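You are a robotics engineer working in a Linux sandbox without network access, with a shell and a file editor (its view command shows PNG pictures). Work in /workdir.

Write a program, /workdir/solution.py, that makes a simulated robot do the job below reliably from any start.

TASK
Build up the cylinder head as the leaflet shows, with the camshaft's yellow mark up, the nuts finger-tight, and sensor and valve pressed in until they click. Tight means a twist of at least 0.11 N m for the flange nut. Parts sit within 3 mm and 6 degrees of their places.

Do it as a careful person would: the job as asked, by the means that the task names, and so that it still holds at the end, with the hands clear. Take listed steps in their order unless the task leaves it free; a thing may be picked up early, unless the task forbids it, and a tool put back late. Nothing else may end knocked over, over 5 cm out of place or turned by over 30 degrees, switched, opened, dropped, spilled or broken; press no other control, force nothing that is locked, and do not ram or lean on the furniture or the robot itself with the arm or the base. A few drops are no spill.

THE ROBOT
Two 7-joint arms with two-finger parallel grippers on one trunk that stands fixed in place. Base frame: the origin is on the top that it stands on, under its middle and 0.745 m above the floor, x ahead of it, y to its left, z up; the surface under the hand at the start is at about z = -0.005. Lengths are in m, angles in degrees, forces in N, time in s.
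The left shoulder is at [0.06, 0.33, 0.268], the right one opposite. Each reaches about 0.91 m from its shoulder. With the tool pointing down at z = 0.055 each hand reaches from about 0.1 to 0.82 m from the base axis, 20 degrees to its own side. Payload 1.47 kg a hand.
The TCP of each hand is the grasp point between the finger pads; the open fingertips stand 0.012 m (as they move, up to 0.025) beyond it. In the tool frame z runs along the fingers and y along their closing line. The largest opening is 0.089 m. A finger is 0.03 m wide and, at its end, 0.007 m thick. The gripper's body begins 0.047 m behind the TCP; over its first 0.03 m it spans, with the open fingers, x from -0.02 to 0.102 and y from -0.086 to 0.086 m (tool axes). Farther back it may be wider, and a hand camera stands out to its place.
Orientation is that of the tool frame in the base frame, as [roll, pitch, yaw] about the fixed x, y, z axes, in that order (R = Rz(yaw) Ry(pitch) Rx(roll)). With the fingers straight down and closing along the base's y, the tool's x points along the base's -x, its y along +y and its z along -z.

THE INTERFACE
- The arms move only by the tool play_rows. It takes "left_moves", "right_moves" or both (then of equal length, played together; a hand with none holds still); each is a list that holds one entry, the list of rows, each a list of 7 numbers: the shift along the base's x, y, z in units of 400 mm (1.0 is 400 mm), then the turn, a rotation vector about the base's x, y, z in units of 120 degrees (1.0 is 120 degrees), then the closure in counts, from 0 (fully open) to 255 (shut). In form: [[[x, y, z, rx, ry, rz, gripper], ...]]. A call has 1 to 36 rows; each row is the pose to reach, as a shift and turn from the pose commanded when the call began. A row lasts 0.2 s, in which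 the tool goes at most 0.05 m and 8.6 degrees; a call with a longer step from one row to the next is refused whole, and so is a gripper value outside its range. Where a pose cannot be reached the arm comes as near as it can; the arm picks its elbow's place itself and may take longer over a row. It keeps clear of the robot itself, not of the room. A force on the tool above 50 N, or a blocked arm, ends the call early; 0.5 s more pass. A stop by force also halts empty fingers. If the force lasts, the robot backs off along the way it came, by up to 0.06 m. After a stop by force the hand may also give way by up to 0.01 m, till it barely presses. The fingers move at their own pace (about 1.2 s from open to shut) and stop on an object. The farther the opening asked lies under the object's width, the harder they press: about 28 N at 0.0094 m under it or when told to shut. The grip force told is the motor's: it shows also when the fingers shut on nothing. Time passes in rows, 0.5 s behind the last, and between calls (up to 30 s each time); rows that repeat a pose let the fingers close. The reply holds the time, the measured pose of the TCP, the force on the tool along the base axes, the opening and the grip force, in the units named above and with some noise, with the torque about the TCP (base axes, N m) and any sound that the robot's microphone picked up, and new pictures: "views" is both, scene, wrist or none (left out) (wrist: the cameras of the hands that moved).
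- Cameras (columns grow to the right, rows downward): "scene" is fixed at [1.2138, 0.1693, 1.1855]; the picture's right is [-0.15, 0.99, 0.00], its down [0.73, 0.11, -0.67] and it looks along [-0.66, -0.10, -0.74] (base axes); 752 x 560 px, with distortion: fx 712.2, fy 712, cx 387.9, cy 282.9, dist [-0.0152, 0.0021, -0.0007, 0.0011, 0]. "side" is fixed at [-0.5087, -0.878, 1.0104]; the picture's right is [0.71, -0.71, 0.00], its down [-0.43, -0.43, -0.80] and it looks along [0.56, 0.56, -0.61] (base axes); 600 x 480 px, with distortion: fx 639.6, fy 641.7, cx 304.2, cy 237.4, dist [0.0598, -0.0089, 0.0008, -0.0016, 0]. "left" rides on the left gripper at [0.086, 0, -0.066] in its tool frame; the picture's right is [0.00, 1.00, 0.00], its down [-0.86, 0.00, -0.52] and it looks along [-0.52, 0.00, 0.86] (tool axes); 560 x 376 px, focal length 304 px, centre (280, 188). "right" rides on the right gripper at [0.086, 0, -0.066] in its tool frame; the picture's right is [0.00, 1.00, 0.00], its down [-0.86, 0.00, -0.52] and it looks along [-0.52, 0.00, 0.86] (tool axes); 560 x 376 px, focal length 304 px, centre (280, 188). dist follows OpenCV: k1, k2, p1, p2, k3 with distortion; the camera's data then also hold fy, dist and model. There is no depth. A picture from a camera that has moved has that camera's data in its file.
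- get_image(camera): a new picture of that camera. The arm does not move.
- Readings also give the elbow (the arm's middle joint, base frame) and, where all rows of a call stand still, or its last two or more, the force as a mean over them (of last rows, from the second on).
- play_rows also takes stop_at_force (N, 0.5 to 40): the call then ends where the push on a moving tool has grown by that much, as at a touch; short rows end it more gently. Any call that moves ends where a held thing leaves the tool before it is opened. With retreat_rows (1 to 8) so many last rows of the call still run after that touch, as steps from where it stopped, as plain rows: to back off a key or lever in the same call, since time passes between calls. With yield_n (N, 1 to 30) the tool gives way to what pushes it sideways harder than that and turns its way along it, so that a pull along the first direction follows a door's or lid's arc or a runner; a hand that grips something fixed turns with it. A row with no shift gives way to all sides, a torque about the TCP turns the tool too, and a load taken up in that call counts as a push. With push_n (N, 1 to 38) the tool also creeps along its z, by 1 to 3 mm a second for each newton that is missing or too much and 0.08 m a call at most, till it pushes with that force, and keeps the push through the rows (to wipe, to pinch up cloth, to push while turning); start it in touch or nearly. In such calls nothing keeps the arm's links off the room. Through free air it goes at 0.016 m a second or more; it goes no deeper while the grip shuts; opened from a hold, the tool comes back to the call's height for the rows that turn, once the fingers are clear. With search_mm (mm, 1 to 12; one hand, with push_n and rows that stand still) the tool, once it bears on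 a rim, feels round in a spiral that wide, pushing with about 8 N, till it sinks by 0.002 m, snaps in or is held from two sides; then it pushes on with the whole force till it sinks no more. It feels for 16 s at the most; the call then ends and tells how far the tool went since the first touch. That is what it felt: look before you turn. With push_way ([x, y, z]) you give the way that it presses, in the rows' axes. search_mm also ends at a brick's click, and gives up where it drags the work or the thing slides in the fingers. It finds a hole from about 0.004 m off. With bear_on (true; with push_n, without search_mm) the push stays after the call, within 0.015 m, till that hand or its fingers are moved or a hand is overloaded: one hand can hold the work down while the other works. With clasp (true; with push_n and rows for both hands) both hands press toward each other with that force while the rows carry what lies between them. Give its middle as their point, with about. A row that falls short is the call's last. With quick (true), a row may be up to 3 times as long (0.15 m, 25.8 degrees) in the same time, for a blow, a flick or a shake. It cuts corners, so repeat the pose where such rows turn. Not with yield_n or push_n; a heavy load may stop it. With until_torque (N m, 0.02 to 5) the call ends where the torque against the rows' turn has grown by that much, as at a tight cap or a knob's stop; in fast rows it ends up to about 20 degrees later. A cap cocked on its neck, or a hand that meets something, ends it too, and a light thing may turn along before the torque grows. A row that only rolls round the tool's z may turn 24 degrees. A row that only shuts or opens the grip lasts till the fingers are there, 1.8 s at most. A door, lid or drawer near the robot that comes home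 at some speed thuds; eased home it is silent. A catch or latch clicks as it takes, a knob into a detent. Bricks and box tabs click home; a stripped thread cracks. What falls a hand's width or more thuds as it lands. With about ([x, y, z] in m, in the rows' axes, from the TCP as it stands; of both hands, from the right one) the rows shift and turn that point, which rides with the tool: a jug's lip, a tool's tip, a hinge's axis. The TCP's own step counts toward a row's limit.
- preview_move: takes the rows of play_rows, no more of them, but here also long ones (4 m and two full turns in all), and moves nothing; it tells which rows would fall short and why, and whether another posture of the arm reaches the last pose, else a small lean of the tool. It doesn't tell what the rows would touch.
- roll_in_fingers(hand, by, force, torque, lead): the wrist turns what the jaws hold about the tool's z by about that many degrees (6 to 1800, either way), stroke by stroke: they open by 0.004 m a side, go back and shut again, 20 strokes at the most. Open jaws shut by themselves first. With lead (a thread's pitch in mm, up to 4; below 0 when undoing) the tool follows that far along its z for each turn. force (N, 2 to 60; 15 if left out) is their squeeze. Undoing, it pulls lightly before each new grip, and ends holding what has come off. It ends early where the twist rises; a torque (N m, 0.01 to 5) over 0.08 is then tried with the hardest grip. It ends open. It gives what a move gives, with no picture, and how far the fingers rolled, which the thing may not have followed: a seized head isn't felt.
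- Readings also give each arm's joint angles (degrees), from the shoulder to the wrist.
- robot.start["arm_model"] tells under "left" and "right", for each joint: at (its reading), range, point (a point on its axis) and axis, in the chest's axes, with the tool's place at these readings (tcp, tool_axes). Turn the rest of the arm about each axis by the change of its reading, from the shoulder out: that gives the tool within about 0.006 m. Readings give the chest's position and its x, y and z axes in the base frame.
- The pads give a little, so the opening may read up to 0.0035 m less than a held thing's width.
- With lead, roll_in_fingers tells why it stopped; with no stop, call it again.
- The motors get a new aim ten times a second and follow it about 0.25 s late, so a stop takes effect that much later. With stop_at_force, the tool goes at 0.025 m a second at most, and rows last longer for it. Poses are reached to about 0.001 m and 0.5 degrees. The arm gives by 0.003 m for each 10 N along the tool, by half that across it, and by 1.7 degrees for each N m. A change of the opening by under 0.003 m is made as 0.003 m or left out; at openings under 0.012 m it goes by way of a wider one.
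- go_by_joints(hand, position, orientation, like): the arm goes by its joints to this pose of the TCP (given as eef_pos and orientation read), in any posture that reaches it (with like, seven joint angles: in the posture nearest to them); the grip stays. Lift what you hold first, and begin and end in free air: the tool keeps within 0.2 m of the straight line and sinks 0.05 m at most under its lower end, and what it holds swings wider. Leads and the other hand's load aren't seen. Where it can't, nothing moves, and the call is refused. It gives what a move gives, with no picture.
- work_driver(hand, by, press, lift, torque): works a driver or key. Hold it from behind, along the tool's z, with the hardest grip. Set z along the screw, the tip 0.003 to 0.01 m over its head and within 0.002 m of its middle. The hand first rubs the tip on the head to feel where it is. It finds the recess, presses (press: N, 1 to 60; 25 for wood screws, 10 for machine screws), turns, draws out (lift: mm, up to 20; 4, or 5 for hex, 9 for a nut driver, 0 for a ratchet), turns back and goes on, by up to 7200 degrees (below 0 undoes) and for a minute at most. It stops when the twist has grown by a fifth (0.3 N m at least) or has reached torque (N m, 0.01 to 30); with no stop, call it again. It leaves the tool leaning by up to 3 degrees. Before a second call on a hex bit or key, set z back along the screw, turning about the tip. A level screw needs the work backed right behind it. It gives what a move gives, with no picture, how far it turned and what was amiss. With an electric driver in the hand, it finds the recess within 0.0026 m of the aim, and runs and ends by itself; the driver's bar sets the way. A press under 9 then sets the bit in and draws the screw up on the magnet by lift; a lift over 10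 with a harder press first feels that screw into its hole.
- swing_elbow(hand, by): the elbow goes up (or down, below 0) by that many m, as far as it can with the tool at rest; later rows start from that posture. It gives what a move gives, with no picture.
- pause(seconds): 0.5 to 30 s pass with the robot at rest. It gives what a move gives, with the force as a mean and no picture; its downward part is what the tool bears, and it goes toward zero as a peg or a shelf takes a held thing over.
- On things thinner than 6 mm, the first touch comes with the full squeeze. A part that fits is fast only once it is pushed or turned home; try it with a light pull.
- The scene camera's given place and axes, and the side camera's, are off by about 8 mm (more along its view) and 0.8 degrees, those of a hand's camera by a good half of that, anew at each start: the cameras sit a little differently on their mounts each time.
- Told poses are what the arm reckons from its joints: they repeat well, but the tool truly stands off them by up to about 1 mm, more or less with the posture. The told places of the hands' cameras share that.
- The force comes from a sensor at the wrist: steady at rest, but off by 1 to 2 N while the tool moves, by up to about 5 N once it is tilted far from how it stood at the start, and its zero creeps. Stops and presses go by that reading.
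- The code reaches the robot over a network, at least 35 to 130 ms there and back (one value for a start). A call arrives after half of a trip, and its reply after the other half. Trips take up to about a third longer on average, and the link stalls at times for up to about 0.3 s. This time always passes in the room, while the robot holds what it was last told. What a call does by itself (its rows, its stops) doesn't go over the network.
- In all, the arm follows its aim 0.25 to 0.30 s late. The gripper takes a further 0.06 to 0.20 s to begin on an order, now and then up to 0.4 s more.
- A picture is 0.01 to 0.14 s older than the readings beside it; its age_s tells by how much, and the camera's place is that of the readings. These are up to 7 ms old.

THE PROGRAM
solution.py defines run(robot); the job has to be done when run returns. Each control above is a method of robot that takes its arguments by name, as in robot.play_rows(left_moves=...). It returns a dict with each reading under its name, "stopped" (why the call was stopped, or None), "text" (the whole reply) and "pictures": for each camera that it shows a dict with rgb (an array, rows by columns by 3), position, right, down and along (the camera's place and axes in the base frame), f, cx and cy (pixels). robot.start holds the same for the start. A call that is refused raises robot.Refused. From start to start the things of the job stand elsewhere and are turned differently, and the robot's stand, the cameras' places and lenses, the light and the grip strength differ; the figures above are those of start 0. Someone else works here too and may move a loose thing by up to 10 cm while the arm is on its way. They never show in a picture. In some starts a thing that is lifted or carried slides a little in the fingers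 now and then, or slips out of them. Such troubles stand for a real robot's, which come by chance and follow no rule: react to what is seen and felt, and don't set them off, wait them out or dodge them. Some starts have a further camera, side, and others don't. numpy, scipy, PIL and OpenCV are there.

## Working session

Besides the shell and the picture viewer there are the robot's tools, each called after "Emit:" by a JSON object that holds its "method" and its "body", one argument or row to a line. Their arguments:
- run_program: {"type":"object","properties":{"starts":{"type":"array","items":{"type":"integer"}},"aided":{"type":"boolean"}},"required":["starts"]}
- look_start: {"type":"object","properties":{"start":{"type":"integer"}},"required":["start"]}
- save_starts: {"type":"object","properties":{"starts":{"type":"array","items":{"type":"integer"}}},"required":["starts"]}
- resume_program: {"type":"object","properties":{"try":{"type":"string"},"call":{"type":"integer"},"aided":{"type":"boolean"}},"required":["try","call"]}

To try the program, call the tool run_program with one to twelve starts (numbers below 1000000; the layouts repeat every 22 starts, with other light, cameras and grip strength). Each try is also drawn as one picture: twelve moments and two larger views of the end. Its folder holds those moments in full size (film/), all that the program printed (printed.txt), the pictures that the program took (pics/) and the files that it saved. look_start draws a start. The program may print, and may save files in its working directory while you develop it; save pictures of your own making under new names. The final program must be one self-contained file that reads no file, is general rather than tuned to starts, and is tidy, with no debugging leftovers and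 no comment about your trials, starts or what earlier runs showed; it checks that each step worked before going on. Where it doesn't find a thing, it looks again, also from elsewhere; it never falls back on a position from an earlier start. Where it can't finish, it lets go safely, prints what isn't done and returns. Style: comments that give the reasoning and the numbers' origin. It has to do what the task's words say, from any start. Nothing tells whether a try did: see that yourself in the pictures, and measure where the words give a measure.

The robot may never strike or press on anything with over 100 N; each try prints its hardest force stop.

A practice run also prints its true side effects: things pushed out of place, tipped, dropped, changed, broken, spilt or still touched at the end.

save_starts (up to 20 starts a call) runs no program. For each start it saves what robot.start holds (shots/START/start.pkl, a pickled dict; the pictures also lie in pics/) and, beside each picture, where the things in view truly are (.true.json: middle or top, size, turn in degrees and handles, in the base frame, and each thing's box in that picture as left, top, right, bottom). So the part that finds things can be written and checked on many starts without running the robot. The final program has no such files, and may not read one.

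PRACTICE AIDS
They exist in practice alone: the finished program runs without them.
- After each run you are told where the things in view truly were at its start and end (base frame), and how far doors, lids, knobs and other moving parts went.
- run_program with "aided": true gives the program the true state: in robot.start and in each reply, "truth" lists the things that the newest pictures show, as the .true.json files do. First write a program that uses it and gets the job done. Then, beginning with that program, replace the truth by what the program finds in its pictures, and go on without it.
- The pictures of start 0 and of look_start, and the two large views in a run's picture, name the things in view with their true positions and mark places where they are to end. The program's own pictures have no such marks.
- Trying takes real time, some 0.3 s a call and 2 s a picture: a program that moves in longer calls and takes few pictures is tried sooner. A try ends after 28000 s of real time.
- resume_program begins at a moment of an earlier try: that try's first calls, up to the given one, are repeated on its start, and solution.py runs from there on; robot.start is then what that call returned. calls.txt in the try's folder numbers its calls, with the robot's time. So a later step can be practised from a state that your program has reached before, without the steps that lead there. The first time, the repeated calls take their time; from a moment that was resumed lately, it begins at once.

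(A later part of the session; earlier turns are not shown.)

```bash
cd /workdir && cat src/50_move.py src/60_grasps.py; pgrep -af plan.py; cat dev/all.sh
```

```text
# ---------------------------------------------------------------------------- moving a hand

# From this height over its goal, the hand has a last look and then goes straight down.
HOVER = 0.075
# A posture that costs more than this has the elbow down or the shoulder wound up.
CONTORTED = 150


class Hand:
    """One arm with its gripper and camera. The load is what it holds, placed in the tool's frame."""

    def __init__(self, robot, side):
        self.robot, self.side, self.reply = robot, side, robot.start
        self.arm, self.camera = Arm(robot.start, side), Camera()
        self.opening, self.load, self.other = self.gap, None, None
        # Only one arm works at a time; the other one reckons with this posture.
        self.resting = self.joints

    def reading(self, name):
        return np.array(self.reply[f'{self.side}_{name}'])

    @property
    def T(self):
        return pose(self.reading('eef_pos'),
                    Rot.from_euler('xyz', self.reading('orientation'), degrees=True).as_matrix())

    @property
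    def gap(self):
        return float(self.reading('finger_gap'))

    @property
    def joints(self):
        return self.reading('joint angles')

    @property
    def held(self):
        return Thing(self.load.shape, self.T @ self.load.T)

    def holding(self, load):
        """A copy of the hand with another load, to plan with."""
        twin = copy.copy(self)
        twin.load = load
        return twin

    def call(self, control, **arguments):
        """Runs a control and returns why it stopped, if it did."""
        self.reply = getattr(self.robot, control)(**arguments)
        stopped = self.reply['stopped'] or ''
        if self.load and ('left the tool' in stopped or self.gap < 0.005):
            part, self.load = self.held, None
            raise Lost(f'the {part.shape.name} slipped out of the fingers', part.at)
        return stopped

    def rows(self, T, step):
        """A straight move. It starts from the measured pose, so it mends what the last one missed."""
        here = self.T
        shift, swing = (T - here)[:3, 3], Rot.from_matrix((T @ inverse(here))[:3, :3]).as_rotvec(True)
        count = int(min(max(length(shift) / step, length(swing) / 7) + 1, 36))
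        return {f'{self.side}_moves': [[
            np.r_[share * shift / 0.4, share * swing / 120, 255 * max(1 - self.opening / FULL_GAP, 0)]
            .tolist() for share in np.arange(1, count + 1) / count]]}

    def feel(self, T, step=0.005, **how):
        """Moves in a way that may meet something; returns why it stopped, if it did."""
        rows = self.rows(T, step)
        shift = (T - self.T)[:3, 3]
        if length(shift) > 0.02:
            short = re.findall(r'short by ([.\d]+) m and ([.\d]+)', self.robot.preview_move(**rows)['text'])
            # On the way up, the hand gains more room than a small swerve costs it.
            if (np.array(short, float).reshape(-1, 2) > ((0.01, 6) if shift[2] > 0.02 else (0.003, 2))).any():
                raise Failed('the arm cannot go straight there')
        return self.call('play_rows', **rows, **how)

    def move(self, T, step=0.03):
        if self.feel(T, step):
            raise Failed('the hand met something')

    def lower(self, T, step):
        """Goes down to a pose, or until it touches; returns how far above the pose it is then."""
        self.feel(T, step, stop_at_force=5)
        return (self.T - T)[2, 3]

    def press(self, force, depth):
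        """Presses down up to a force, by some depth at most; returns whether it heard a click.

        The arm gives 0.3 to 0.8 mm for each newton, so a step of 1.2 mm adds 4 N at most. Under
        the load it also bends sideways, which would jam a plug, so each step yields to that.
        """
        unloaded, start = self.reading('ft_force'), self.T
        asked = push = gone = np.zeros(3)
        for _ in range(int((depth + force * 0.8 * MM) / 0.0012) + 1):
            step = np.r_[push[:2] * 0.2 * MM, -0.0012]
            self.feel(pose(step) @ self.T)
            asked, gone = asked + step, (self.T - start)[:3, 3]
            push, clicked = self.reading('ft_force') - unloaded, self.heard('snap|click')
            if clicked or push[2] > force or -gone[2] > depth:
                break
        self.feel(pose(gone - asked) @ self.T)
        return clicked

    def heard(self, sounds):
        return bool(re.search(f'heard:.*({sounds})', self.reply['text']))

    def open(self, gap):
        self.load, self.opening = None, gap
        self.feel(self.T)

    def look(self):
        # A row that stands still lets the arm settle first: pictures are older than readings.
        self.feel(self.T, views='wrist')
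        return View(self.reply['pictures'][self.side], self.camera, self.T, self.gap)

    def swept_by_load(self):
        """Points on the load. The camshaft can pivot in the jaws until it meets the gripper, at 35 degrees."""
        if not self.load:
            return np.zeros((0, 3))
        sag = 35 * np.sign(self.load.T[0, 2]) * (self.load.shape is CAMSHAFT)
        return np.concatenate([placed(spin(Y, angle) @ self.load.T, self.load.shape.corners[::7])
                               for angle in {0, sag}])

    def clearance(self, tools, room):
        points = np.r_[skin(round(self.gap, 2), 0.012), self.swept_by_load()]
        return room.clearance(placed(tools, points)).min(-1)

    def slack(self, postures, room):
        """How much nearer the arm might come to anything, in each posture.

        The controller keeps an arm up to 28 mm from itself and the trunk, as they are modelled
        here, and up to 42 mm from the other arm.
        """
        arm, other = self.arm, (self.other.arm.balls(self.other.resting), self.other.arm.radii)
        balls, outer = arm.balls(postures), arm.link > 2
        shoulder = balls[:, arm.link < 2], arm.radii[arm.link < 2]
        carried = placed(arm.tool(postures), self.swept_by_load())
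        gaps = [(room.clearance(balls) - arm.radii - 0.012)[:, outer & (arm.link < 6)]]
        for own, body, margin in ((outer, TRUNK, 0.028), (outer, other, 0.042), (arm.link > 4, shoulder, 0.028)):
            gaps += [distance_to(balls[:, own], *body) - arm.radii[own] - margin,
                     distance_to(carried, *body) - 0.012]
        return np.concatenate(gaps, 1).min(1)

    def posture(self, T, room, near=None):
        """The easiest clear posture for a pose, or the nearest to another, and its cost."""
        postures, best = self.arm.postures(T), (None, np.inf)
        cost = self.arm.strain(postures, T) if near is None else length(postures - near)
        for batch in np.split(cost.argsort(), range(4, len(cost), 40)):
            if not len(batch) or best[1] < cost[batch[0]]:
                break
            slack = self.slack(postures[batch], room)
            total = np.where(slack > 0, cost[batch] + 3000 * np.maximum(0.015 - slack, 0), np.inf)
            if total.min() < best[1]:
                best = postures[batch[total.argmin()]], total.min()
        return best

    def stance(self, T, room):
        """The posture in free air from which the arm gets smoothly down to a pose, or None."""
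        (below, cost), top = self.posture(T, room), self.free_air(raised(T, HOVER), room)
        for step in np.linspace(T, top, 2 + int((top - T)[2, 3] / 0.04))[1:]:
            above = self.posture(step, room, below)[0] if cost < CONTORTED else None
            if above is None or self.arm.sweep(below, above) > 0.08:
                return None
            below = above
        return below

    def free_air(self, T, room):
        """The pose, raised until hand and load have 25 mm of room."""
        for height in np.arange(0, 0.6, 0.02):
            if self.clearance(raised(T, height), room) >= 0.025:
                return raised(T, height)
        raise Failed('there is no free air above the place')

    def travel(self, T, room, stance=None):
        """Goes straight up into free air, and from there by the joints to the free air over a pose."""
        if stance is None:
            stance, cost = self.posture(self.free_air(T, room), room)
            if cost > CONTORTED:
                raise Failed('the place is out of reach')
        if self.clearance(self.T, room) < 0.02:
            self.move(self.free_air(self.T, room), 0.02)
        self.swing(stance, room)

    def swing(self, goal, room):
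        """Takes the shortest clear chain of joint moves through postures high over the bench."""
        ends = [self.joints, goal]
        steps = np.r_[np.outer((0.05, 0.11, 0.16, 0.22, 0.32), UP), level(ring(0.12, corners=5), 0.05)]
        stations = [self.posture(pose(step) @ self.arm.tool(end), room, end)
                    for end in ends for step in steps]
        stations += [self.posture(raised(self.outstretched(yaw, 0.36), height), room)
                     for yaw in range(-120, 121, 30) for height in {0, -0.17 * bool(self.load)}]
        postures = np.array(ends + [posture for posture, cost in stations if cost < np.inf])
        # Each stop on the way costs as much as 25 degrees of travel. A load is carried no higher
        # than the head demands: a part that falls from higher up may bounce off the bench.
        stop = 12.5 + 1000 * bool(self.load) * np.maximum(self.arm.tool(postures)[:, 2, 3] - 0.24, 0)
        cost = length((postures[:, None] - postures) * [1, 2, 1, 1, 0.5, 0.5, 0.2]) + stop + stop[:, None]
        here = refusals = 0
        while here != 1:
            following = dijkstra(cost, indices=1, return_predecessors=True)[1]
            if following[here] < 0 or refusals > 3:
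                raise Failed('there is no clear way')
            a = here
            while a != 1 and self.way_is_clear(postures[a], postures[following[a]], room):
                a = following[a]
            if a == 1 and self.go_by_joints(postures[following[here]]):
                here = following[here]
            else:
                a, refusals = (here, refusals + 1) if a == 1 else (a, refusals)
                cost[a, following[a]] = cost[following[a], a] = np.inf
                postures[here] = self.joints

    def outstretched(self, yaw, radius):
        """A pose high over the bench, in the direction yaw from the shoulder."""
        place = self.arm.shoulder + turn(UP, np.radians(yaw)) @ [radius, 0, 0.15]
        return pose(place) @ pointing_down(yaw)

    def way_is_clear(self, start, goal, room):
        """From a tight spot, any way will do on which it gets no tighter."""
        postures = np.linspace(start, goal, 3 + int(abs(goal - start).max() / 2))
        return all(spare.min() > min(spare[0], 0) - MM for spare in (
            self.clearance(self.arm.tool(postures), room) - 0.015, self.slack(postures, room)))

    def go_by_joints(self, goal):
        """Turns all joints evenly to a posture; returns whether the controller went along.

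        On a wide or sagging arc, or a long move through odd postures, it may seek a posture and
        a way of its own, blind to the room. Such moves are cut into pieces.
        """
        def in_one_piece(postures, points):
            bulge = length(points - np.linspace(points[0], points[-1], len(points))).max()
            odd = postures[:, 5].min() < 25 or abs(postures[:, 4]).max() > 70
            return (bulge < 0.17 and points[:, 2].min() > points[[0, -1], 2].min() - 0.035
                    and not (odd and np.ptp(postures, axis=0).max() > 22))

        postures, most = np.linspace(self.joints, goal, 33), 32
        while len(postures) > 1 and most:
            tools = self.arm.tool(postures[:most + 1])
            end = max((k for k in range(1, len(tools))
                       if in_one_piece(postures[:k + 1], tools[:k + 1, :3, 3])), default=1)
            try:
                stopped = self.call(
                    'go_by_joints', hand=self.side, position=tools[end, :3, 3].tolist(),
                    orientation=Rot.from_matrix(tools[end, :3, :3]).as_euler('xyz', True).tolist(),
                    like=postures[end].tolist())
            except self.robot.Refused:
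                most = end // 2
                continue
            if stopped or abs(self.joints - postures[end]).max() > 60:
                raise Failed('the arm did not get where it was sent')
            postures = postures[end:]
        return len(postures) == 1


# ---------------------------------------------------------------------------- ways to hold a part

# A tool pose that is on offer, how wide the jaws are open there, and what speaks against it.
# Costs are on the scale of Arm.strain. The width is that of the part between the jaws.
Option = namedtuple('Option', 'T opening cost width', defaults=(0, 0))


def openings(T, width, cost):
    return [Option(T, width + spare, cost + more, width) for spare, more in ((0.012, 0), (0.007, 30))]


def grasps(point, width, yaw, tilt, below, cost, aside=0.0, roll=0):
    """Options with a point between the pads and the fingers' lowest corner so far below it."""
    sine, cosine = np.sin(np.radians(abs(tilt))), np.cos(np.radians(tilt))
    # A tilted finger holds by its corner, unless its middle reaches 5 mm past the point.
    inset = np.clip((below - 0.005 * cosine) / (sine + 1e-9), below / (sine + cosine), 0.0155)
    inside = (aside - np.sign(tilt) * (0.0155 - inset), 0,
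              fingertip(width) - (below - inset * sine) / cosine)
    return openings(pose(point) @ pointing_down(yaw, tilt, roll) @ inverse(pose(inside)), width, cost)


def jaw_yaws(part, spans):
    """The tool yaws at which the jaws close along one of the level spans, each with its width."""
    spans = [(part.T[:3, :3] @ direction, width) for direction, width in spans]
    return [(heading(direction) + side, width)
            for direction, width in spans for side in (90, -90) if abs(direction[2]) < 0.2]


def lies_right(part):
    if part.shape is CAMSHAFT:
        return abs(mark_angle(part)) < 15
    return abs(part.T[2, 2] - part.shape.rests[0][2, 2]) < 0.2


def mark_angle(shaft):
    return np.degrees(angle_about(shaft.T[:3, 2], UP, shaft.T[:3, 1]))


def fitting_grasps(part):
    """The ways to take a part that leave it free to go into its place."""
    kind, found = part.shape, []
    if kind is CAMSHAFT:
        # The pads bear on the lobes at 30 and 65 mm, since on a single lobe the shaft would
        # pivot. The two are equally wide only when the fingers point along the mark.
        for side, tilt in itertools.product((1, -1), (0, 8, -8)):
            found += grasps(placed(part.T, 0.047 * UP), 0.031, heading(side * part.T[:3, 2]), tilt,
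                            0.014, 4 * abs(tilt), roll=side * mark_angle(part))
    elif kind in PLUGS:
        # Taken at 45 degrees as it lies, it is held at 45 degrees when upright. The grip is
        # toward the connector, so that the fingers' other corner stays short of the boss.
        width, back = kind.spans[0][1], 0.003 if kind is SENSOR else 0.007
        for tilt in (45, 35, 55):
            found += grasps(placed(part.T, back * UP), width, heading(-part.T[:3, 2]), tilt,
                            width / 2 - 0.0025, 3 * abs(tilt - 45))
    elif kind is NUT and lies_right(part):
        for yaw, width in jaw_yaws(part, kind.spans[:3]):
            found += grasps(part.at, width, yaw, 0, 0.0025, 0)
    elif lies_right(part):
        # A seated tappet stands 11.5 mm proud of its bore, so only the top 10 mm are held.
        spans = kind.spans[:1] if kind is CAP else kind.spans
        for (yaw, width), aside in itertools.product(jaw_yaws(part, spans), (0, 0.006, -0.006)):
            found += grasps(part.at + 0.010 * UP, width, yaw, 0, 0.007, 40 * bool(aside), aside)
    return found


def handling_grasps(part, wall, chance):
    """The ways to take a part just to lay it down again. Beside a wall the jaws must close along it."""
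    if part.shape is CAMSHAFT:
        # The middle journal is round, and near enough to the centre of gravity at 19 mm.
        return [grasp for side in (1, -1) for tilt in (0, 8, -8) for roll in range(-40, 41, 10)
                for grasp in grasps(placed(part.T, 0.004 * UP), 0.0228, heading(side * part.T[:3, 2]),
                                    tilt, 0.010, 3 * abs(tilt) + abs(roll), roll=roll)]
    surface, found = placed(part.T, part.shape.surface), []
    foot = np.r_[surface[:, :2].mean(0), surface[:, 2].min()]
    yaws = [wall + 15 * k for k in range(24)]
    yaws += [yaw for yaw, _ in jaw_yaws(part, part.shape.spans) if not is_round(part)]
    tilts = (0, 8, -8, 14, -14, 20, -20, 30, -30, 42, -42, 53, -53, 64)
    for yaw, tilt, aside, height in itertools.product(yaws, tilts, range(-21, 22, 3), (2, 8)):
        # In a tight corner the only grasp may lie between these steps.
        tilt, aside = (tilt, aside) + chance.uniform(-1, 1, 2) * (3, 1.5) * bool(tilt)
        corner = 15.5 * np.sin(np.radians(abs(tilt)))
        tips = (pose(foot) @ spin(UP, yaw) @ pose(np.array([aside, 0, height + corner]) * MM)
                @ pointing_down(0, tilt))
        found += pinch(part, tips, abs(tilt))
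    return found


def pinch(part, tips, cost):
    """Options with the middle of the fingers' ends at a pose, if the part can be held that way."""
    def depth(points):
        return np.minimum(0.0155 - abs(points[..., 0]), -points[..., 2])

    inside = inverse(tips) @ part.T
    surface = placed(inside, part.shape.surface)
    between, firmly = (surface[depth(surface) > margin] for margin in (0, 0.002))
    # The pads must bear with their faces: their edges would squeeze the part out.
    if len(firmly) < 6 or np.ptp(between[:, 1]) > np.ptp(firmly[:, 1]) + 0.3 * MM:
        return []
    a, b = (firmly[abs(firmly[:, 1] - end(firmly[:, 1])) < 0.3 * MM].mean(0) for end in (np.min, np.max))
    width, skew = (b - a)[1], length((b - a)[::2])
    if skew > 0.45 * width:
        return []
    cost += 10000 * skew + 8000 * max(0.006 - depth(inside[:3, 3]), 0) + 40 * (width > 0.04)
    return openings(tips @ pose((0, (a + b)[1] / 2, -fingertip(width))), width, cost)


def ways_to_lie(part, tool, turn_over):
    """A part at rest on the floor of its frame: much as it lies now, or a quarter turn nearer to right."""
    rests, T, lies = part.shape.rests, pose(R=part.T[:3, :3]), []
    if part.shape is CAMSHAFT:
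        off = mark_angle(part)
        return [raised(spin(X, 88) @ spin(UP, off - np.clip(off, -most, most) * turn_over), 0.020)
                for most in (40, 60)]
    rest = min(rests, key=lambda rest: abs(rest - T)[2, 2])
    if turn_over:
        rest = rests[1] if rest[2, 2] < -0.9 else rests[0]
    rolls = spin(UP, np.arange(0, 360, 180 if part.shape is CAP else 3))
    for turned in spin(tool[:3, 1], (0, -90, 90) if turn_over else (0,)) @ T:
        top = max(placed(turned @ rolls, rest[2:3, :3])[:, 0], key=lambda way: way[2])
        if top[2] > 0.7:
            lie = pose(R=turn(unit(np.cross(top, UP)), np.arccos(min(top[2], 1)))) @ turned
            lies.append(raised(lie, -placed(lie, part.shape.corners)[:, 2].min()))
    return lies


11619 xargs -P2 -I{} sh -c timeout 240 python -u dev/plan.py {} > /tmp/plan{}.txt 2>&1 || echo "  TIMEOUT/CRASH" >> /tmp/plan{}.txt
11833 sh -c timeout 240 python -u dev/plan.py 15 > /tmp/plan15.txt 2>&1 || echo "  TIMEOUT/CRASH" >> /tmp/plan15.txt
11834 timeout 240 python -u dev/plan.py 15
11872 sh -c timeout 240 python -u dev/plan.py 16 > /tmp/plan16.txt 2>&1 || echo "  TIMEOUT/CRASH" >> /tmp/plan16.txt
11873 timeout 240 python -u dev/plan.py 16
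#!/bin/sh
cd /workdir; export OMP_NUM_THREADS=1 OPENBLAS_NUM_THREADS=1
for n in ${@:-0 1 2 3 4 5 6 7 8 9 10 11 12 13 14 15 16 17 18 19 20 21}; do echo $n; done | xargs -P2 -I{} sh -c 'timeout 240 python -u dev/plan.py {} > /tmp/plan{}.txt 2>&1 || echo "  TIMEOUT/CRASH" >> /tmp/plan{}.txt'
for n in ${@:-0 1 2 3 4 5 6 7 8 9 10 11 12 13 14 15 16 17 18 19 20 21}; do grep 'layout\|FAILED\|TIMEOUT\|Error\|cpu.*{' /tmp/plan$n.txt | cut -c1-150 | tail -12; done
```

```bash
cd /workdir && cat src/10_basics.py src/20_shapes.py src/25_hand.py
```

```text
"""Builds up the cylinder head in the leaflet's order.

The hand cameras survey the bench and are calibrated on the head's bolt holes. Each part is then
looked at from close by, gripped in a way that is clear of everything around it, and fitted by
feel. A part that cannot be gripped as its place needs is first put down on a free spot.

Poses are 4 x 4 matrices in the base frame. Lengths are in m, those of shapes in mm.
"""
import contextlib
import copy
import functools
import heapq
import itertools
import math
import re
from collections import Counter, namedtuple

import cv2
import numpy as np
from scipy import ndimage
from scipy.optimize import least_squares
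from scipy.sparse.csgraph import dijkstra
from scipy.spatial.transform import Rotation as Rot

MM = 0.001
X, Y, UP = np.eye(3)
inverse = np.linalg.inv


class Failed(Exception):
    """An attempt did not work; another may be made."""


class Lost(Failed):
    """A part went missing; the second argument is the place where it was last known."""


# ---------------------------------------------------------------------------- geometry

def length(v):
    return np.sqrt(dot(v, v))


def unit(v):
    return v / np.maximum(length(v), 1e-12)[..., None]


def dot(a, b):
    return np.einsum('...i,...i', a, b)


def apply(R, v):
    return (R @ np.asarray(v)[..., None])[..., 0]


def turn(axis, angle):
    """Rotation matrices about unit axes by angles in radians; both may be stacks."""
    vectors = np.asarray(axis) * np.asarray(angle)[..., None]
    return Rot.from_rotvec(vectors.reshape(-1, 3)).as_matrix().reshape(vectors.shape + (3,))


def angle_about(axis, a, b):
    """The turn about the axis, in radians, that takes direction a nearest to direction b."""
    return np.arctan2(dot(axis, np.cross(a, b)), dot(a, b) - dot(axis, a) * dot(axis, b))


def pose(p=(0, 0, 0), R=np.eye(3)):
    T = np.zeros(np.shape(R)[:-2] + (4, 4))
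    T[..., :3, :3], T[..., :3, 3], T[..., 3, 3] = R, p, 1
    return T


def frame(origin, axes):
    """A pose from three axes that are told with few digits."""
    return pose(origin, Rot.from_matrix(np.transpose(axes)).as_matrix())


def raised(T, height):
    return pose(height * UP) @ T


def spin(axis, degrees):
    return pose(R=turn(axis, np.radians(degrees)))


def placed(T, points):
    """Points of a frame in the frame around it; for a stack of poses, one set of points each."""
    return points @ T[..., :3, :3].swapaxes(-1, -2) + (T[:3, 3] if T.ndim == 2 else T[:, None, :3, 3])


def nudged(T, twist):
    """The pose shifted by twist[:3] and turned about its own origin by twist[3:]."""
    return pose(T[:3, 3] + twist[:3], Rot.from_rotvec(twist[3:]).as_matrix() @ T[:3, :3])


def degrees_apart(A, B):
    cosine = ((A[:3, :3] * B[:3, :3]).sum() - 1) / 2
    return np.degrees(np.arccos(np.clip(cosine, -1, 1)))


def pointing_down(yaw, tilt=0, roll=0):
    """A tool that points down, with its camera toward yaw; a positive tilt raises the camera."""
    return spin(UP, yaw) @ spin(X, 180 + roll) @ spin(Y, tilt)


def heading(v):
    return np.degrees(np.arctan2(v[1], v[0]))


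class Grid:
    """Square cells over the bench; rows run along x, columns along y."""

    def __init__(self, low=(-0.12, -0.80), high=(0.88, 0.80), cell=0.002):
        self.low, self.cell = np.array(low), cell
        self.shape = tuple(np.round((high - self.low) / cell).astype(int))

    def index(self, points):
        cells = np.rint((points[..., :2] - self.low) / self.cell).astype(int)
        return tuple(np.clip(cells[..., k], 0, self.shape[k] - 1) for k in (0, 1))

    def point(self, row, column):
        return self.low + self.cell * np.stack([row, column], -1)

    def cover(self, clouds):
        """The cells under the convex hulls of some clouds of points."""
        return hull_mask(self.shape, [((c[:, :2] - self.low) / self.cell)[:, ::-1] for c in clouds])


def hull_mask(shape, clouds):
    mask = np.zeros(shape, np.uint8)
    for cloud in clouds:
        corners = np.rint(np.clip(cloud, -4000, 4000) * 8).astype(np.int32)
        cv2.fillConvexPoly(mask, cv2.convexHull(corners), 1, shift=3)
    return mask > 0


def disc(cells):
    return np.uint8(np.hypot(*np.mgrid[-cells:cells + 1, -cells:cells + 1]) <= cells + 0.3)


def grown(mask, cells):
    return cv2.dilate(mask.astype(np.uint8), disc(cells)) > 0


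BENCH = Grid()


class Room:
    """Whatever stands on the bench, as a map of heights: all is solid below its top."""

    REACHES = np.array([0, 1, 2, 4, 6, 9, 13, 18, 24, 31, 39])

    def __init__(self, floor, heights, things=()):
        self.floor, heights = floor, np.float32(np.where(heights > floor, heights, -1))
        for cloud in (cloud for thing in things for cloud in thing.clouds()):
            np.maximum(heights, cloud[:, 2].max(), heights, where=BENCH.cover([cloud]))
        # Layer k holds the highest point within REACHES[k] cells.
        self.layers = np.dstack(list(itertools.accumulate(
            map(disc, np.diff(self.REACHES)), cv2.dilate, initial=heights)))
        self.aside = np.float32(np.r_[0, self.REACHES[:-1] + 1] * BENCH.cell)

    def from_things(self, points):
        """The distance of points from the nearest thing; at most 80 mm is told."""
        above = np.maximum(np.float32(points[..., 2:]) - self.layers[BENCH.index(points)], 0)
        return np.sqrt((above**2 + self.aside**2).min(-1, initial=0.08**2))

    def clearance(self, points):
        return np.minimum(self.from_things(points), points[..., 2] - self.floor)


# ---------------------------------------------------------------------------- shapes
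# All sizes are in mm and were measured on the things themselves, with the hand cameras.

def ring(radius, x=0, y=0, corners=24):
    angles = np.arange(corners) * 2 * np.pi / corners
    return np.c_[x + radius * np.cos(angles), y + radius * np.sin(angles)]


def box(half_x, half_y, x=0, y=0):
    return np.array([[1, -1], [1, 1], [-1, 1], [-1, -1]]) * [half_x, half_y] + [x, y]


def wrapped(*outlines):
    return cv2.convexHull(np.concatenate(outlines).astype(np.float32))[:, 0].astype(float)


def level(outline, z):
    return np.c_[outline, np.full(len(outline), z)]


def closed(line):
    return np.r_[line, line[:1]]


def dotted(a, b):
    """Points at most 3 mm apart, from a up to b."""
    return np.linspace(a, b, 1 + int(math.dist(a, b) / 0.003), endpoint=False)


def circle(radius, z, x=0, y=0):
    return closed(level(ring(radius, x, y), z))


class Shape:
    """Convex prisms (outline, bottom, top) along z, and lines that show on their faces."""

    def __init__(self, prisms, marks=()):
        self.prisms = [(outline * MM, low * MM, high * MM) for outline, low, high in prisms]
        rims = [level(outline, z) for outline, *ends in self.prisms for z in ends]
        self.lines = [closed(rim) for rim in rims] + [mark * MM for mark in marks]
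        self.clouds = [np.r_[a, b] for a, b in zip(rims[::2], rims[1::2])]
        self.corners = np.concatenate(rims)
        self.faces = []
        for outline, low, high in self.prisms:
            normals = unit(np.cross(level(np.roll(outline, -1, 0) - outline, 0), UP))
            self.faces.append((np.r_[normals, [UP, -UP]],
                               np.r_[dot(normals[:, :2], outline), high, -low]))

    def edges(self, eye):
        """Starts and ends of all edges and contours as seen from a point in the shape's frame."""
        starts, ends = [line[:-1] for line in self.lines], [line[1:] for line in self.lines]
        for (outline, low, high), (normals, offsets) in zip(self.prisms, self.faces):
            facing = (normals @ eye > offsets)[:-2]
            sharp = dot(normals[:-2], np.roll(normals[:-2], 1, 0)) < 0.8
            upright = outline[sharp | (facing != np.roll(facing, 1))]
            starts.append(level(upright, low))
            ends.append(level(upright, high))
        return np.concatenate(starts), np.concatenate(ends)

    def hides(self, points, eye):
        """Which lines of sight pass through the shape, deeper than a skin of 0.15 mm."""
        hidden = np.zeros(len(points), bool)
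        for normals, offsets in self.faces:
            rate = (eye - points) @ normals.T + 1e-12
            crossing = (offsets - 0.15 * MM - points @ normals.T) / rate
            enters = np.where(rate < 0, crossing, 0).max(1, initial=0)
            hidden |= enters < np.where(rate > 0, crossing, 1).min(1, initial=1)
        return hidden


class Thing:
    """A shape at a pose."""

    def __init__(self, shape, T):
        self.shape, self.T = shape, T

    @property
    def at(self):
        return self.T[:3, 3]

    def clouds(self):
        return [placed(self.T, cloud) for cloud in self.shape.clouds]

    def seen_from(self, T):
        return Thing(self.shape, inverse(T) @ self.T)

    def is_like(self, other):
        return self.shape is other.shape and length((self.at - other.at)[:2]) < 0.008

    def hides(self, points, eye):
        back = inverse(self.T)
        return self.shape.hides(placed(back, points), placed(back, eye))


# The head's frame: origin in the middle of its deck, x away from the robot, y along the camshaft.
DECK = 98.5
BOLT_HOLES = np.array([(x, y, 0) for x in (-42, 42) for y in (-145, -45, 45, 145)])
INLET_BORES, EXHAUST_BORES = (-101, -65, 65, 101), (-137, -30, 30, 137)
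BEARINGS = (0, 167, -167)
STUDS = [(x, y) for y in BEARINGS for x in (-24, 24)]
SENSOR_BOSS, VALVE_BOSS = (-44, -83), (-44, 83)
PEDESTALS = [(box(33, 9, 0, y), 0, 42) for y in BEARINGS]
HEAD_BULK = Shape([(box(68, 184), -DECK, 0)] + PEDESTALS)
# The casting stands clear of the bench on two bolted rails.
HEAD = Shape(
    [(box(69, 184), -75, 0)] + PEDESTALS + [(ring(3.9, x, y, 12), 42, 78) for x, y in STUDS]
    + [(box(87, 18, 0, y), -DECK, 5 - DECK) for y in (-127, 127)]
    + [(ring(6, x, y, 6), -DECK, 11 - DECK) for x in (-78, 78) for y in (-127, 127)]
    + [(ring(18, 0, y), 0, 14) for y in INLET_BORES]
    + [(ring(16.2, 0, y), 0, 14) for y in EXHAUST_BORES]
    + [(ring(13.5, *SENSOR_BOSS), 0, 18), (ring(10.5, *VALVE_BOSS), 0, 18)],
    [circle(radius, 0, x, y) for x, y, _ in BOLT_HOLES for radius in (5.2, 10)])

# The robot's feet are the arms' flanges and the camera post's base and bracket. With the arms'
# columns and the flat plates under them, they make its stand.
FOOT_PRISMS = [(ring(63, 60, 330), -8, 12), (ring(63, 60, -330), -8, 12),
               (ring(55), -10, 60), (box(90, 27, -15), 60, 105)]
FEET = Thing(Shape(FOOT_PRISMS), pose())
STAND = Thing(Shape(FOOT_PRISMS + [(outline + (60, y), -8, top) for y in (330, -330)
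                                   for outline, top in ((box(87, 80), -2), (ring(46), 240))]), pose())


class Kind(Shape):
    """A kind of part. Its frame has z up, as it is fitted, and the origin on its axis.

    rests: the ways it can lie, the usual one first; each a turn about x, the origin's height
           and perhaps a roll about its own axis.
    spans: the directions along which the jaws can close on it, each with its width.
    """

    def __init__(self, name, prisms, marks, rests, spans, brass=False):
        super().__init__(prisms, marks)
        self.name, self.brass = name, brass
        self.rests = [pose(height * MM * UP) @ spin(X, tip) @ spin(UP, sum(roll))
                      for tip, height, *roll in rests]
        self.spans = [(direction, width * MM) for direction, width in spans]
        self.surface = np.concatenate([
            level(dotted(a, b), z) for outline, low, high in self.prisms
            for a, b in itertools.pairwise(closed(outline)) for z, in [*dotted([low], [high]), [high]]])


def around(width, angles):
    return [(turn(UP, np.radians(angle)) @ X, width) for angle in angles]


def tappet(name, radius):
    """A bucket with chamfered ends and a shallow recess below."""
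    return Kind(name, [(ring(radius), -12.3, 12.3)], [circle(radius - 0.7, z) for z in (-13, 13)],
                [(0, 13), (90, radius), (180, 13)], around(2 * radius, range(0, 180, 15)) + [(UP, 26)])


def plug(name, spigot, body, half, brass):
    """A spigot with a green sealing ring, a body, and a black connector on top."""
    return Kind(name, [(ring(spigot), -half - 16.7, -half), (ring(body), -half, half - 1.2),
                       (ring(7.7), half, half + 12.4)],
                [circle(spigot - 1.2, -half - 18), circle(spigot, -half - 6), circle(spigot, -half - 4),
                 circle(body - 1.2, half)], [(90, body)], [(X, 2 * body), (UP, 2 * half + 30.4)], brass)


def cap_marks():
    """The stud holes, the arch on either side, and the lines across the underside beside it."""
    arch = ring(11.5)[:13]
    return ([circle(4.6, z, x) for x in (-24, 24) for z in (-13, 13)]
            + [np.insert(arch, 1, y, 1) - 13 * UP for y in (-9, 9)]
            + [np.array([(x, -9, -13), (x, 9, -13)]) for x in (-19, -11.5, 11.5, 19)])


def lobe(z, phase):
    nose = 14 * np.cos(np.radians(phase)), 14 * np.sin(np.radians(phase))
    return wrapped(ring(15), ring(6, *nose)), z - 5.5, z + 5.5


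INLET, EXHAUST = TAPPETS = tappet('inlet tappet', 15), tappet('exhaust tappet', 13)
CAP = Kind('bearing cap', [(wrapped(ring(9, -24), ring(9, 24)), -13, 13)], cap_marks(),
           [(0, 13), (90, 9), (180, 13)], [(Y, 18), (UP, 26), (X, 66)])
NUT = Kind('flange nut', [(ring(8.5), -6, -4), (ring(7.5, corners=6), -4, 6)],
           [circle(4.2, z) for z in (-6, 6)], [(0, 6), (100, 7.6), (95, 8.1, 30), (180, 6)],
           around(13, (30, 90, 150)) + [(X, 17)], brass=True)
SENSOR = plug('sensor', 8.2, 13.4, 16.3, brass=True)
VALVE = plug('valve', 5.9, 10.7, 11.1, brass=False)
PLUGS = SENSOR, VALVE
# The camshaft's z runs from the middle journal to the sprocket, and its y toward the yellow mark.
LOBES = {-137: 225, -101: 315, -65: 45, -30: 315, 30: 225, 65: 135, 101: 45, 137: 135}
CAMSHAFT = Kind('camshaft', [(ring(10), -182, 195), (ring(25.5), 195, 201),
                             (ring(14), 154, 156), (ring(14), 178, 180)]
                + [(ring(11.4), z - 10, z + 10) for z in BEARINGS]
                + [lobe(z, phase) for z, phase in LOBES.items()], [], [], [])


# ---------------------------------------------------------------------------- the robot's body

FULL_GAP = 0.0887
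CAMERA_AT, CAMERA_LOOKS = np.array([0.086, 0, -0.066]), np.array([-0.52, 0, 0.86])


def looking_at(target, distance, yaw, tilt):
    """The tool pose that has a target in the middle of its picture; tilt 31 looks straight down."""
    return pose(target) @ pointing_down(yaw, tilt) @ pose(-CAMERA_AT - distance * CAMERA_LOOKS)


def fingertip(gap):
    """How far the fingertips stand beyond the TCP: each finger swings on a 55 mm link."""
    return np.sqrt(0.055**2 - (gap / 2 - 0.009)**2) - 0.030


def jaws(gap):
    """Both fingers with their linkage, in the tool's frame."""
    inner, tip = gap / 2 / MM, fingertip(gap) / MM
    # Half the width, then from and to beyond the pad's face, then from and to behind the tip.
    blocks = ((15.5, 0, 7, 0, 9), (15.5, 0, 13, 9, 39), (10, 2, 22, 39, 50), (10, 0, 33, 50, 66),
              (8, 0, 41, 66, 76), (8, 0, 46, 76, 100))
    return Shape([(box(half, (far - near) / 2, 0, side * (inner + (far + near) / 2)),
                   tip - back, tip - front)
                  for half, near, far, front, back in blocks for side in (1, -1)])


# The gripper's body in two steps, the box on its back, the camera, its strut, and the flange.
PALM = Shape([(box(21, 45), -77, -47), (box(37, 50), -150, -77), (box(13, 18, -43), -120, -82),
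              (box(15, 15, 95), -100, -64), (box(29, 15, 66), -130, -85), (box(40, 40), -180, -150)])


@functools.lru_cache(None)
def skin(gap, spacing):
    """Points on the hand's blocks, about so far apart near the tips and twice that elsewhere."""
    points = []
    for block in jaws(gap).clouds + PALM.clouds:
        low, high = block.min(0), block.max(0)
        counts = np.ceil((high - low) / spacing / (1 if high[2] > 0 else 2)).astype(int)
        steps = np.indices(counts + 1).reshape(3, -1).T
        points.append(low + (high - low) * steps[(steps % counts == 0).any(1)] / counts)
    return np.concatenate(points)


def beads(capsules):
    """Capsules (from, to, radius) in mm, as the centres and radii of balls 30 mm apart, in m."""
    balls = np.concatenate([np.linspace((*a, radius), (*b, radius), 2 + int(math.dist(a, b) / 30))
                            for a, b, radius in capsules]) * MM
    return balls[:, :3], balls[:, 3]


def distance_to(points, centres, radii):
    """From each point to the nearest of some balls; points and centres may both be stacks."""
    squares = (dot(points, points)[..., None] + dot(centres, centres)[..., None, :]
               - 2 * points @ centres.swapaxes(-1, -2))
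    return (np.sqrt(abs(squares)) - radii).min(-1)


# The arms' columns, and the camera post that leans back between them.
TRUNK = beads([((60, 330, 0), (60, 330, 268), 46), ((60, -330, 0), (60, -330, 268), 46),
               ((0, 0, 100), (-200, 0, 900), 26)])


class Arm:
    """An arm's kinematics, from the joint axes that the robot reports. Postures are in degrees."""

    # For each link, capsules round the right arm as it points straight up, from its shoulder.
    LINKS = (
        [((0, 0, 0), (0, 20, 0), 50)],
        [((0, 68, 0), (0, 68, 90), 46), ((0, 68, 90), (0, 0, 150), 42)],
        [((0, 0, 150), (0, 0, 230), 45), ((0, 0, 230), (52, 0, 293), 45)],
        [((52, -65, 293), (-10, -65, 345), 44), ((-10, -65, 345), (-25, 0, 410), 40)],
        [((-25, 0, 410), (-25, 0, 490), 42), ((-25, 0, 490), (-25, -60, 560), 26),
         ((-25, -60, 560), (-25, -55, 636), 32)],
        [((-25, -20, 636), (-101, 0, 636), 42), ((-101, 0, 636), (-101, 0, 720), 42)])
    # The same for the hand, in the tool's frame: body, knuckles, camera and the fingertips' edges.
    HAND = (((0, 0, -95), (0, 0, -160), 45), ((0, -45, -45), (0, 45, -45), 25),
            ((30, 0, -110), (92, 0, -82), 22), *(((x, -16, 23), (x, 16, 23), 0) for x in (-14, 14)))

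    def __init__(self, start, side):
        model = start['arm_model'][side]
        chest = frame(start['chest position'], start['chest axes'])
        self.range = np.array(model['range'])
        self.axis, self.point = unit(model['axis'] @ chest[:3, :3].T), placed(chest, model['point'])
        # All is referred to the posture in which every joint reads zero.
        links = self.links(-np.array(model['at']))
        self.axis = apply(links[:, :3, :3], self.axis)
        self.point = apply(links[:, :3, :3], self.point) + links[:, :3, 3]
        self.upright = links[6] @ chest @ frame(model['tcp'], model['tool_axes'])
        self.shoulder, self.outward = self.point[1], np.sign(self.point[1, 1])
        centres, radii = zip(*map(beads, self.LINKS))
        self.centres = [self.shoulder + c * [1, -self.outward, 1] for c in centres]
        self.centres.append(placed(self.upright, beads(self.HAND)[0]))
        self.radii = np.concatenate([*radii, beads(self.HAND)[1]])
        self.link = np.repeat(range(7), [len(c) for c in self.centres])

    def links(self, postures):
        """How each link has moved from the zero posture, for one posture or a stack."""
        moved = [np.eye(4)]
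        for axis, point, angles in zip(self.axis, self.point, np.radians(postures).T):
            R = turn(axis, angles)
            moved.append(moved[-1] @ pose(point - R @ point, R))
        return np.array(moved[1:])

    def tool(self, postures):
        return self.links(postures)[6] @ self.upright

    def balls(self, postures):
        return np.concatenate(list(map(placed, self.links(postures), self.centres)), -2)

    def sweep(self, a, b):
        """How far any part from the elbow on moves between two postures."""
        return length(self.balls(a) - self.balls(b))[self.link > 1].max()

    def postures(self, T):
        """Postures that reach a tool pose: for each angle of the last joint, in closed form."""
        a, shoulder, elbow, wrist = self.axis, *self.point[1::2]
        last = T @ inverse(self.upright)
        q7 = np.radians(np.arange(-170, 171))
        R6 = last[:3, :3] @ turn(a[6], -q7)
        reach = placed(last, self.point[6]) + R6 @ (wrist - self.point[6]) - shoulder
        # The distance from shoulder to wrist sets the elbow.
        upper, fore = length(elbow - shoulder), length(wrist - elbow)
        bend = (upper**2 + fore**2 - dot(reach, reach)) / (2 * upper * fore)
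        q4 = angle_about(a[3], wrist - elbow, shoulder - elbow) - np.arccos(bend.clip(-1, 1))
        q4 = (q4 + np.pi / 2) % (2 * np.pi) - np.pi / 2
        R4 = turn(a[3], q4)
        bent, aim = unit(elbow - shoulder + R4 @ (wrist - elbow)), unit(reach)
        normal = unit(np.cross(bent, aim))
        aimed = turn(normal, angle_about(normal, bent, aim))
        # The arm then swivels about that line until the fifth and sixth axes are square.
        a5, a6 = apply(aimed, R4 @ a[4]), R6 @ a[5]
        fixed = dot(aim, a5) * dot(aim, a6)
        c, s = dot(a5, a6) - fixed, dot(np.cross(aim, a5), a6)
        square = -fixed / np.maximum(np.hypot(c, s), 1e-9)
        found = []
        for branch, side in itertools.product((1, -1), repeat=2):
            R3 = turn(aim, np.arctan2(s, c) + branch * np.arccos(square.clip(-1, 1))) @ aimed
            R56, a2 = (R3 @ R4).swapaxes(1, 2) @ R6, side * unit(np.cross(a[0], R3 @ a[2]))
            found.append(np.c_[
                angle_about(a[0], a[1], a2), angle_about(a2, a[2], R3 @ a[2]),
                -angle_about(a[2], a[1], apply(R3.swapaxes(1, 2), a2)), q4,
                angle_about(a[4], a[5], R56 @ a[5]), -angle_about(a[5], a[4], a[4] @ R56), q7,
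            ][(abs(bend) < 1) & (abs(square) < 1)])
        q = np.degrees(np.concatenate(found))
        # Postures with the wrist turned over are left out: the controller does not always find them.
        return q[((q > self.range[:, 0] + 6) & (q < self.range[:, 1] - 6)).all(1)
                 & (abs(q[:, 4]) < 100) & (q[:, 5] > 0)]

    def strain(self, postures, T):
        """How awkward postures are. Best is the arm facing its work, with the elbow up, the wrist
        bent the usual way and all joints far from their stops."""
        q1, q2, q3, q4, q5, q6, q7 = postures.T
        facing = -self.outward * heading(T[:3, 3] - self.shoulder)
        return (0.3 * (abs(q1 - facing) + abs(q3) + abs(q5)) + 2 * abs(q3 * np.sin(np.radians(q2)))
                + 3 * np.maximum([20 - q6, 35 - q4, q4 - 165, abs(q7) - 150], 0).sum(0))
```

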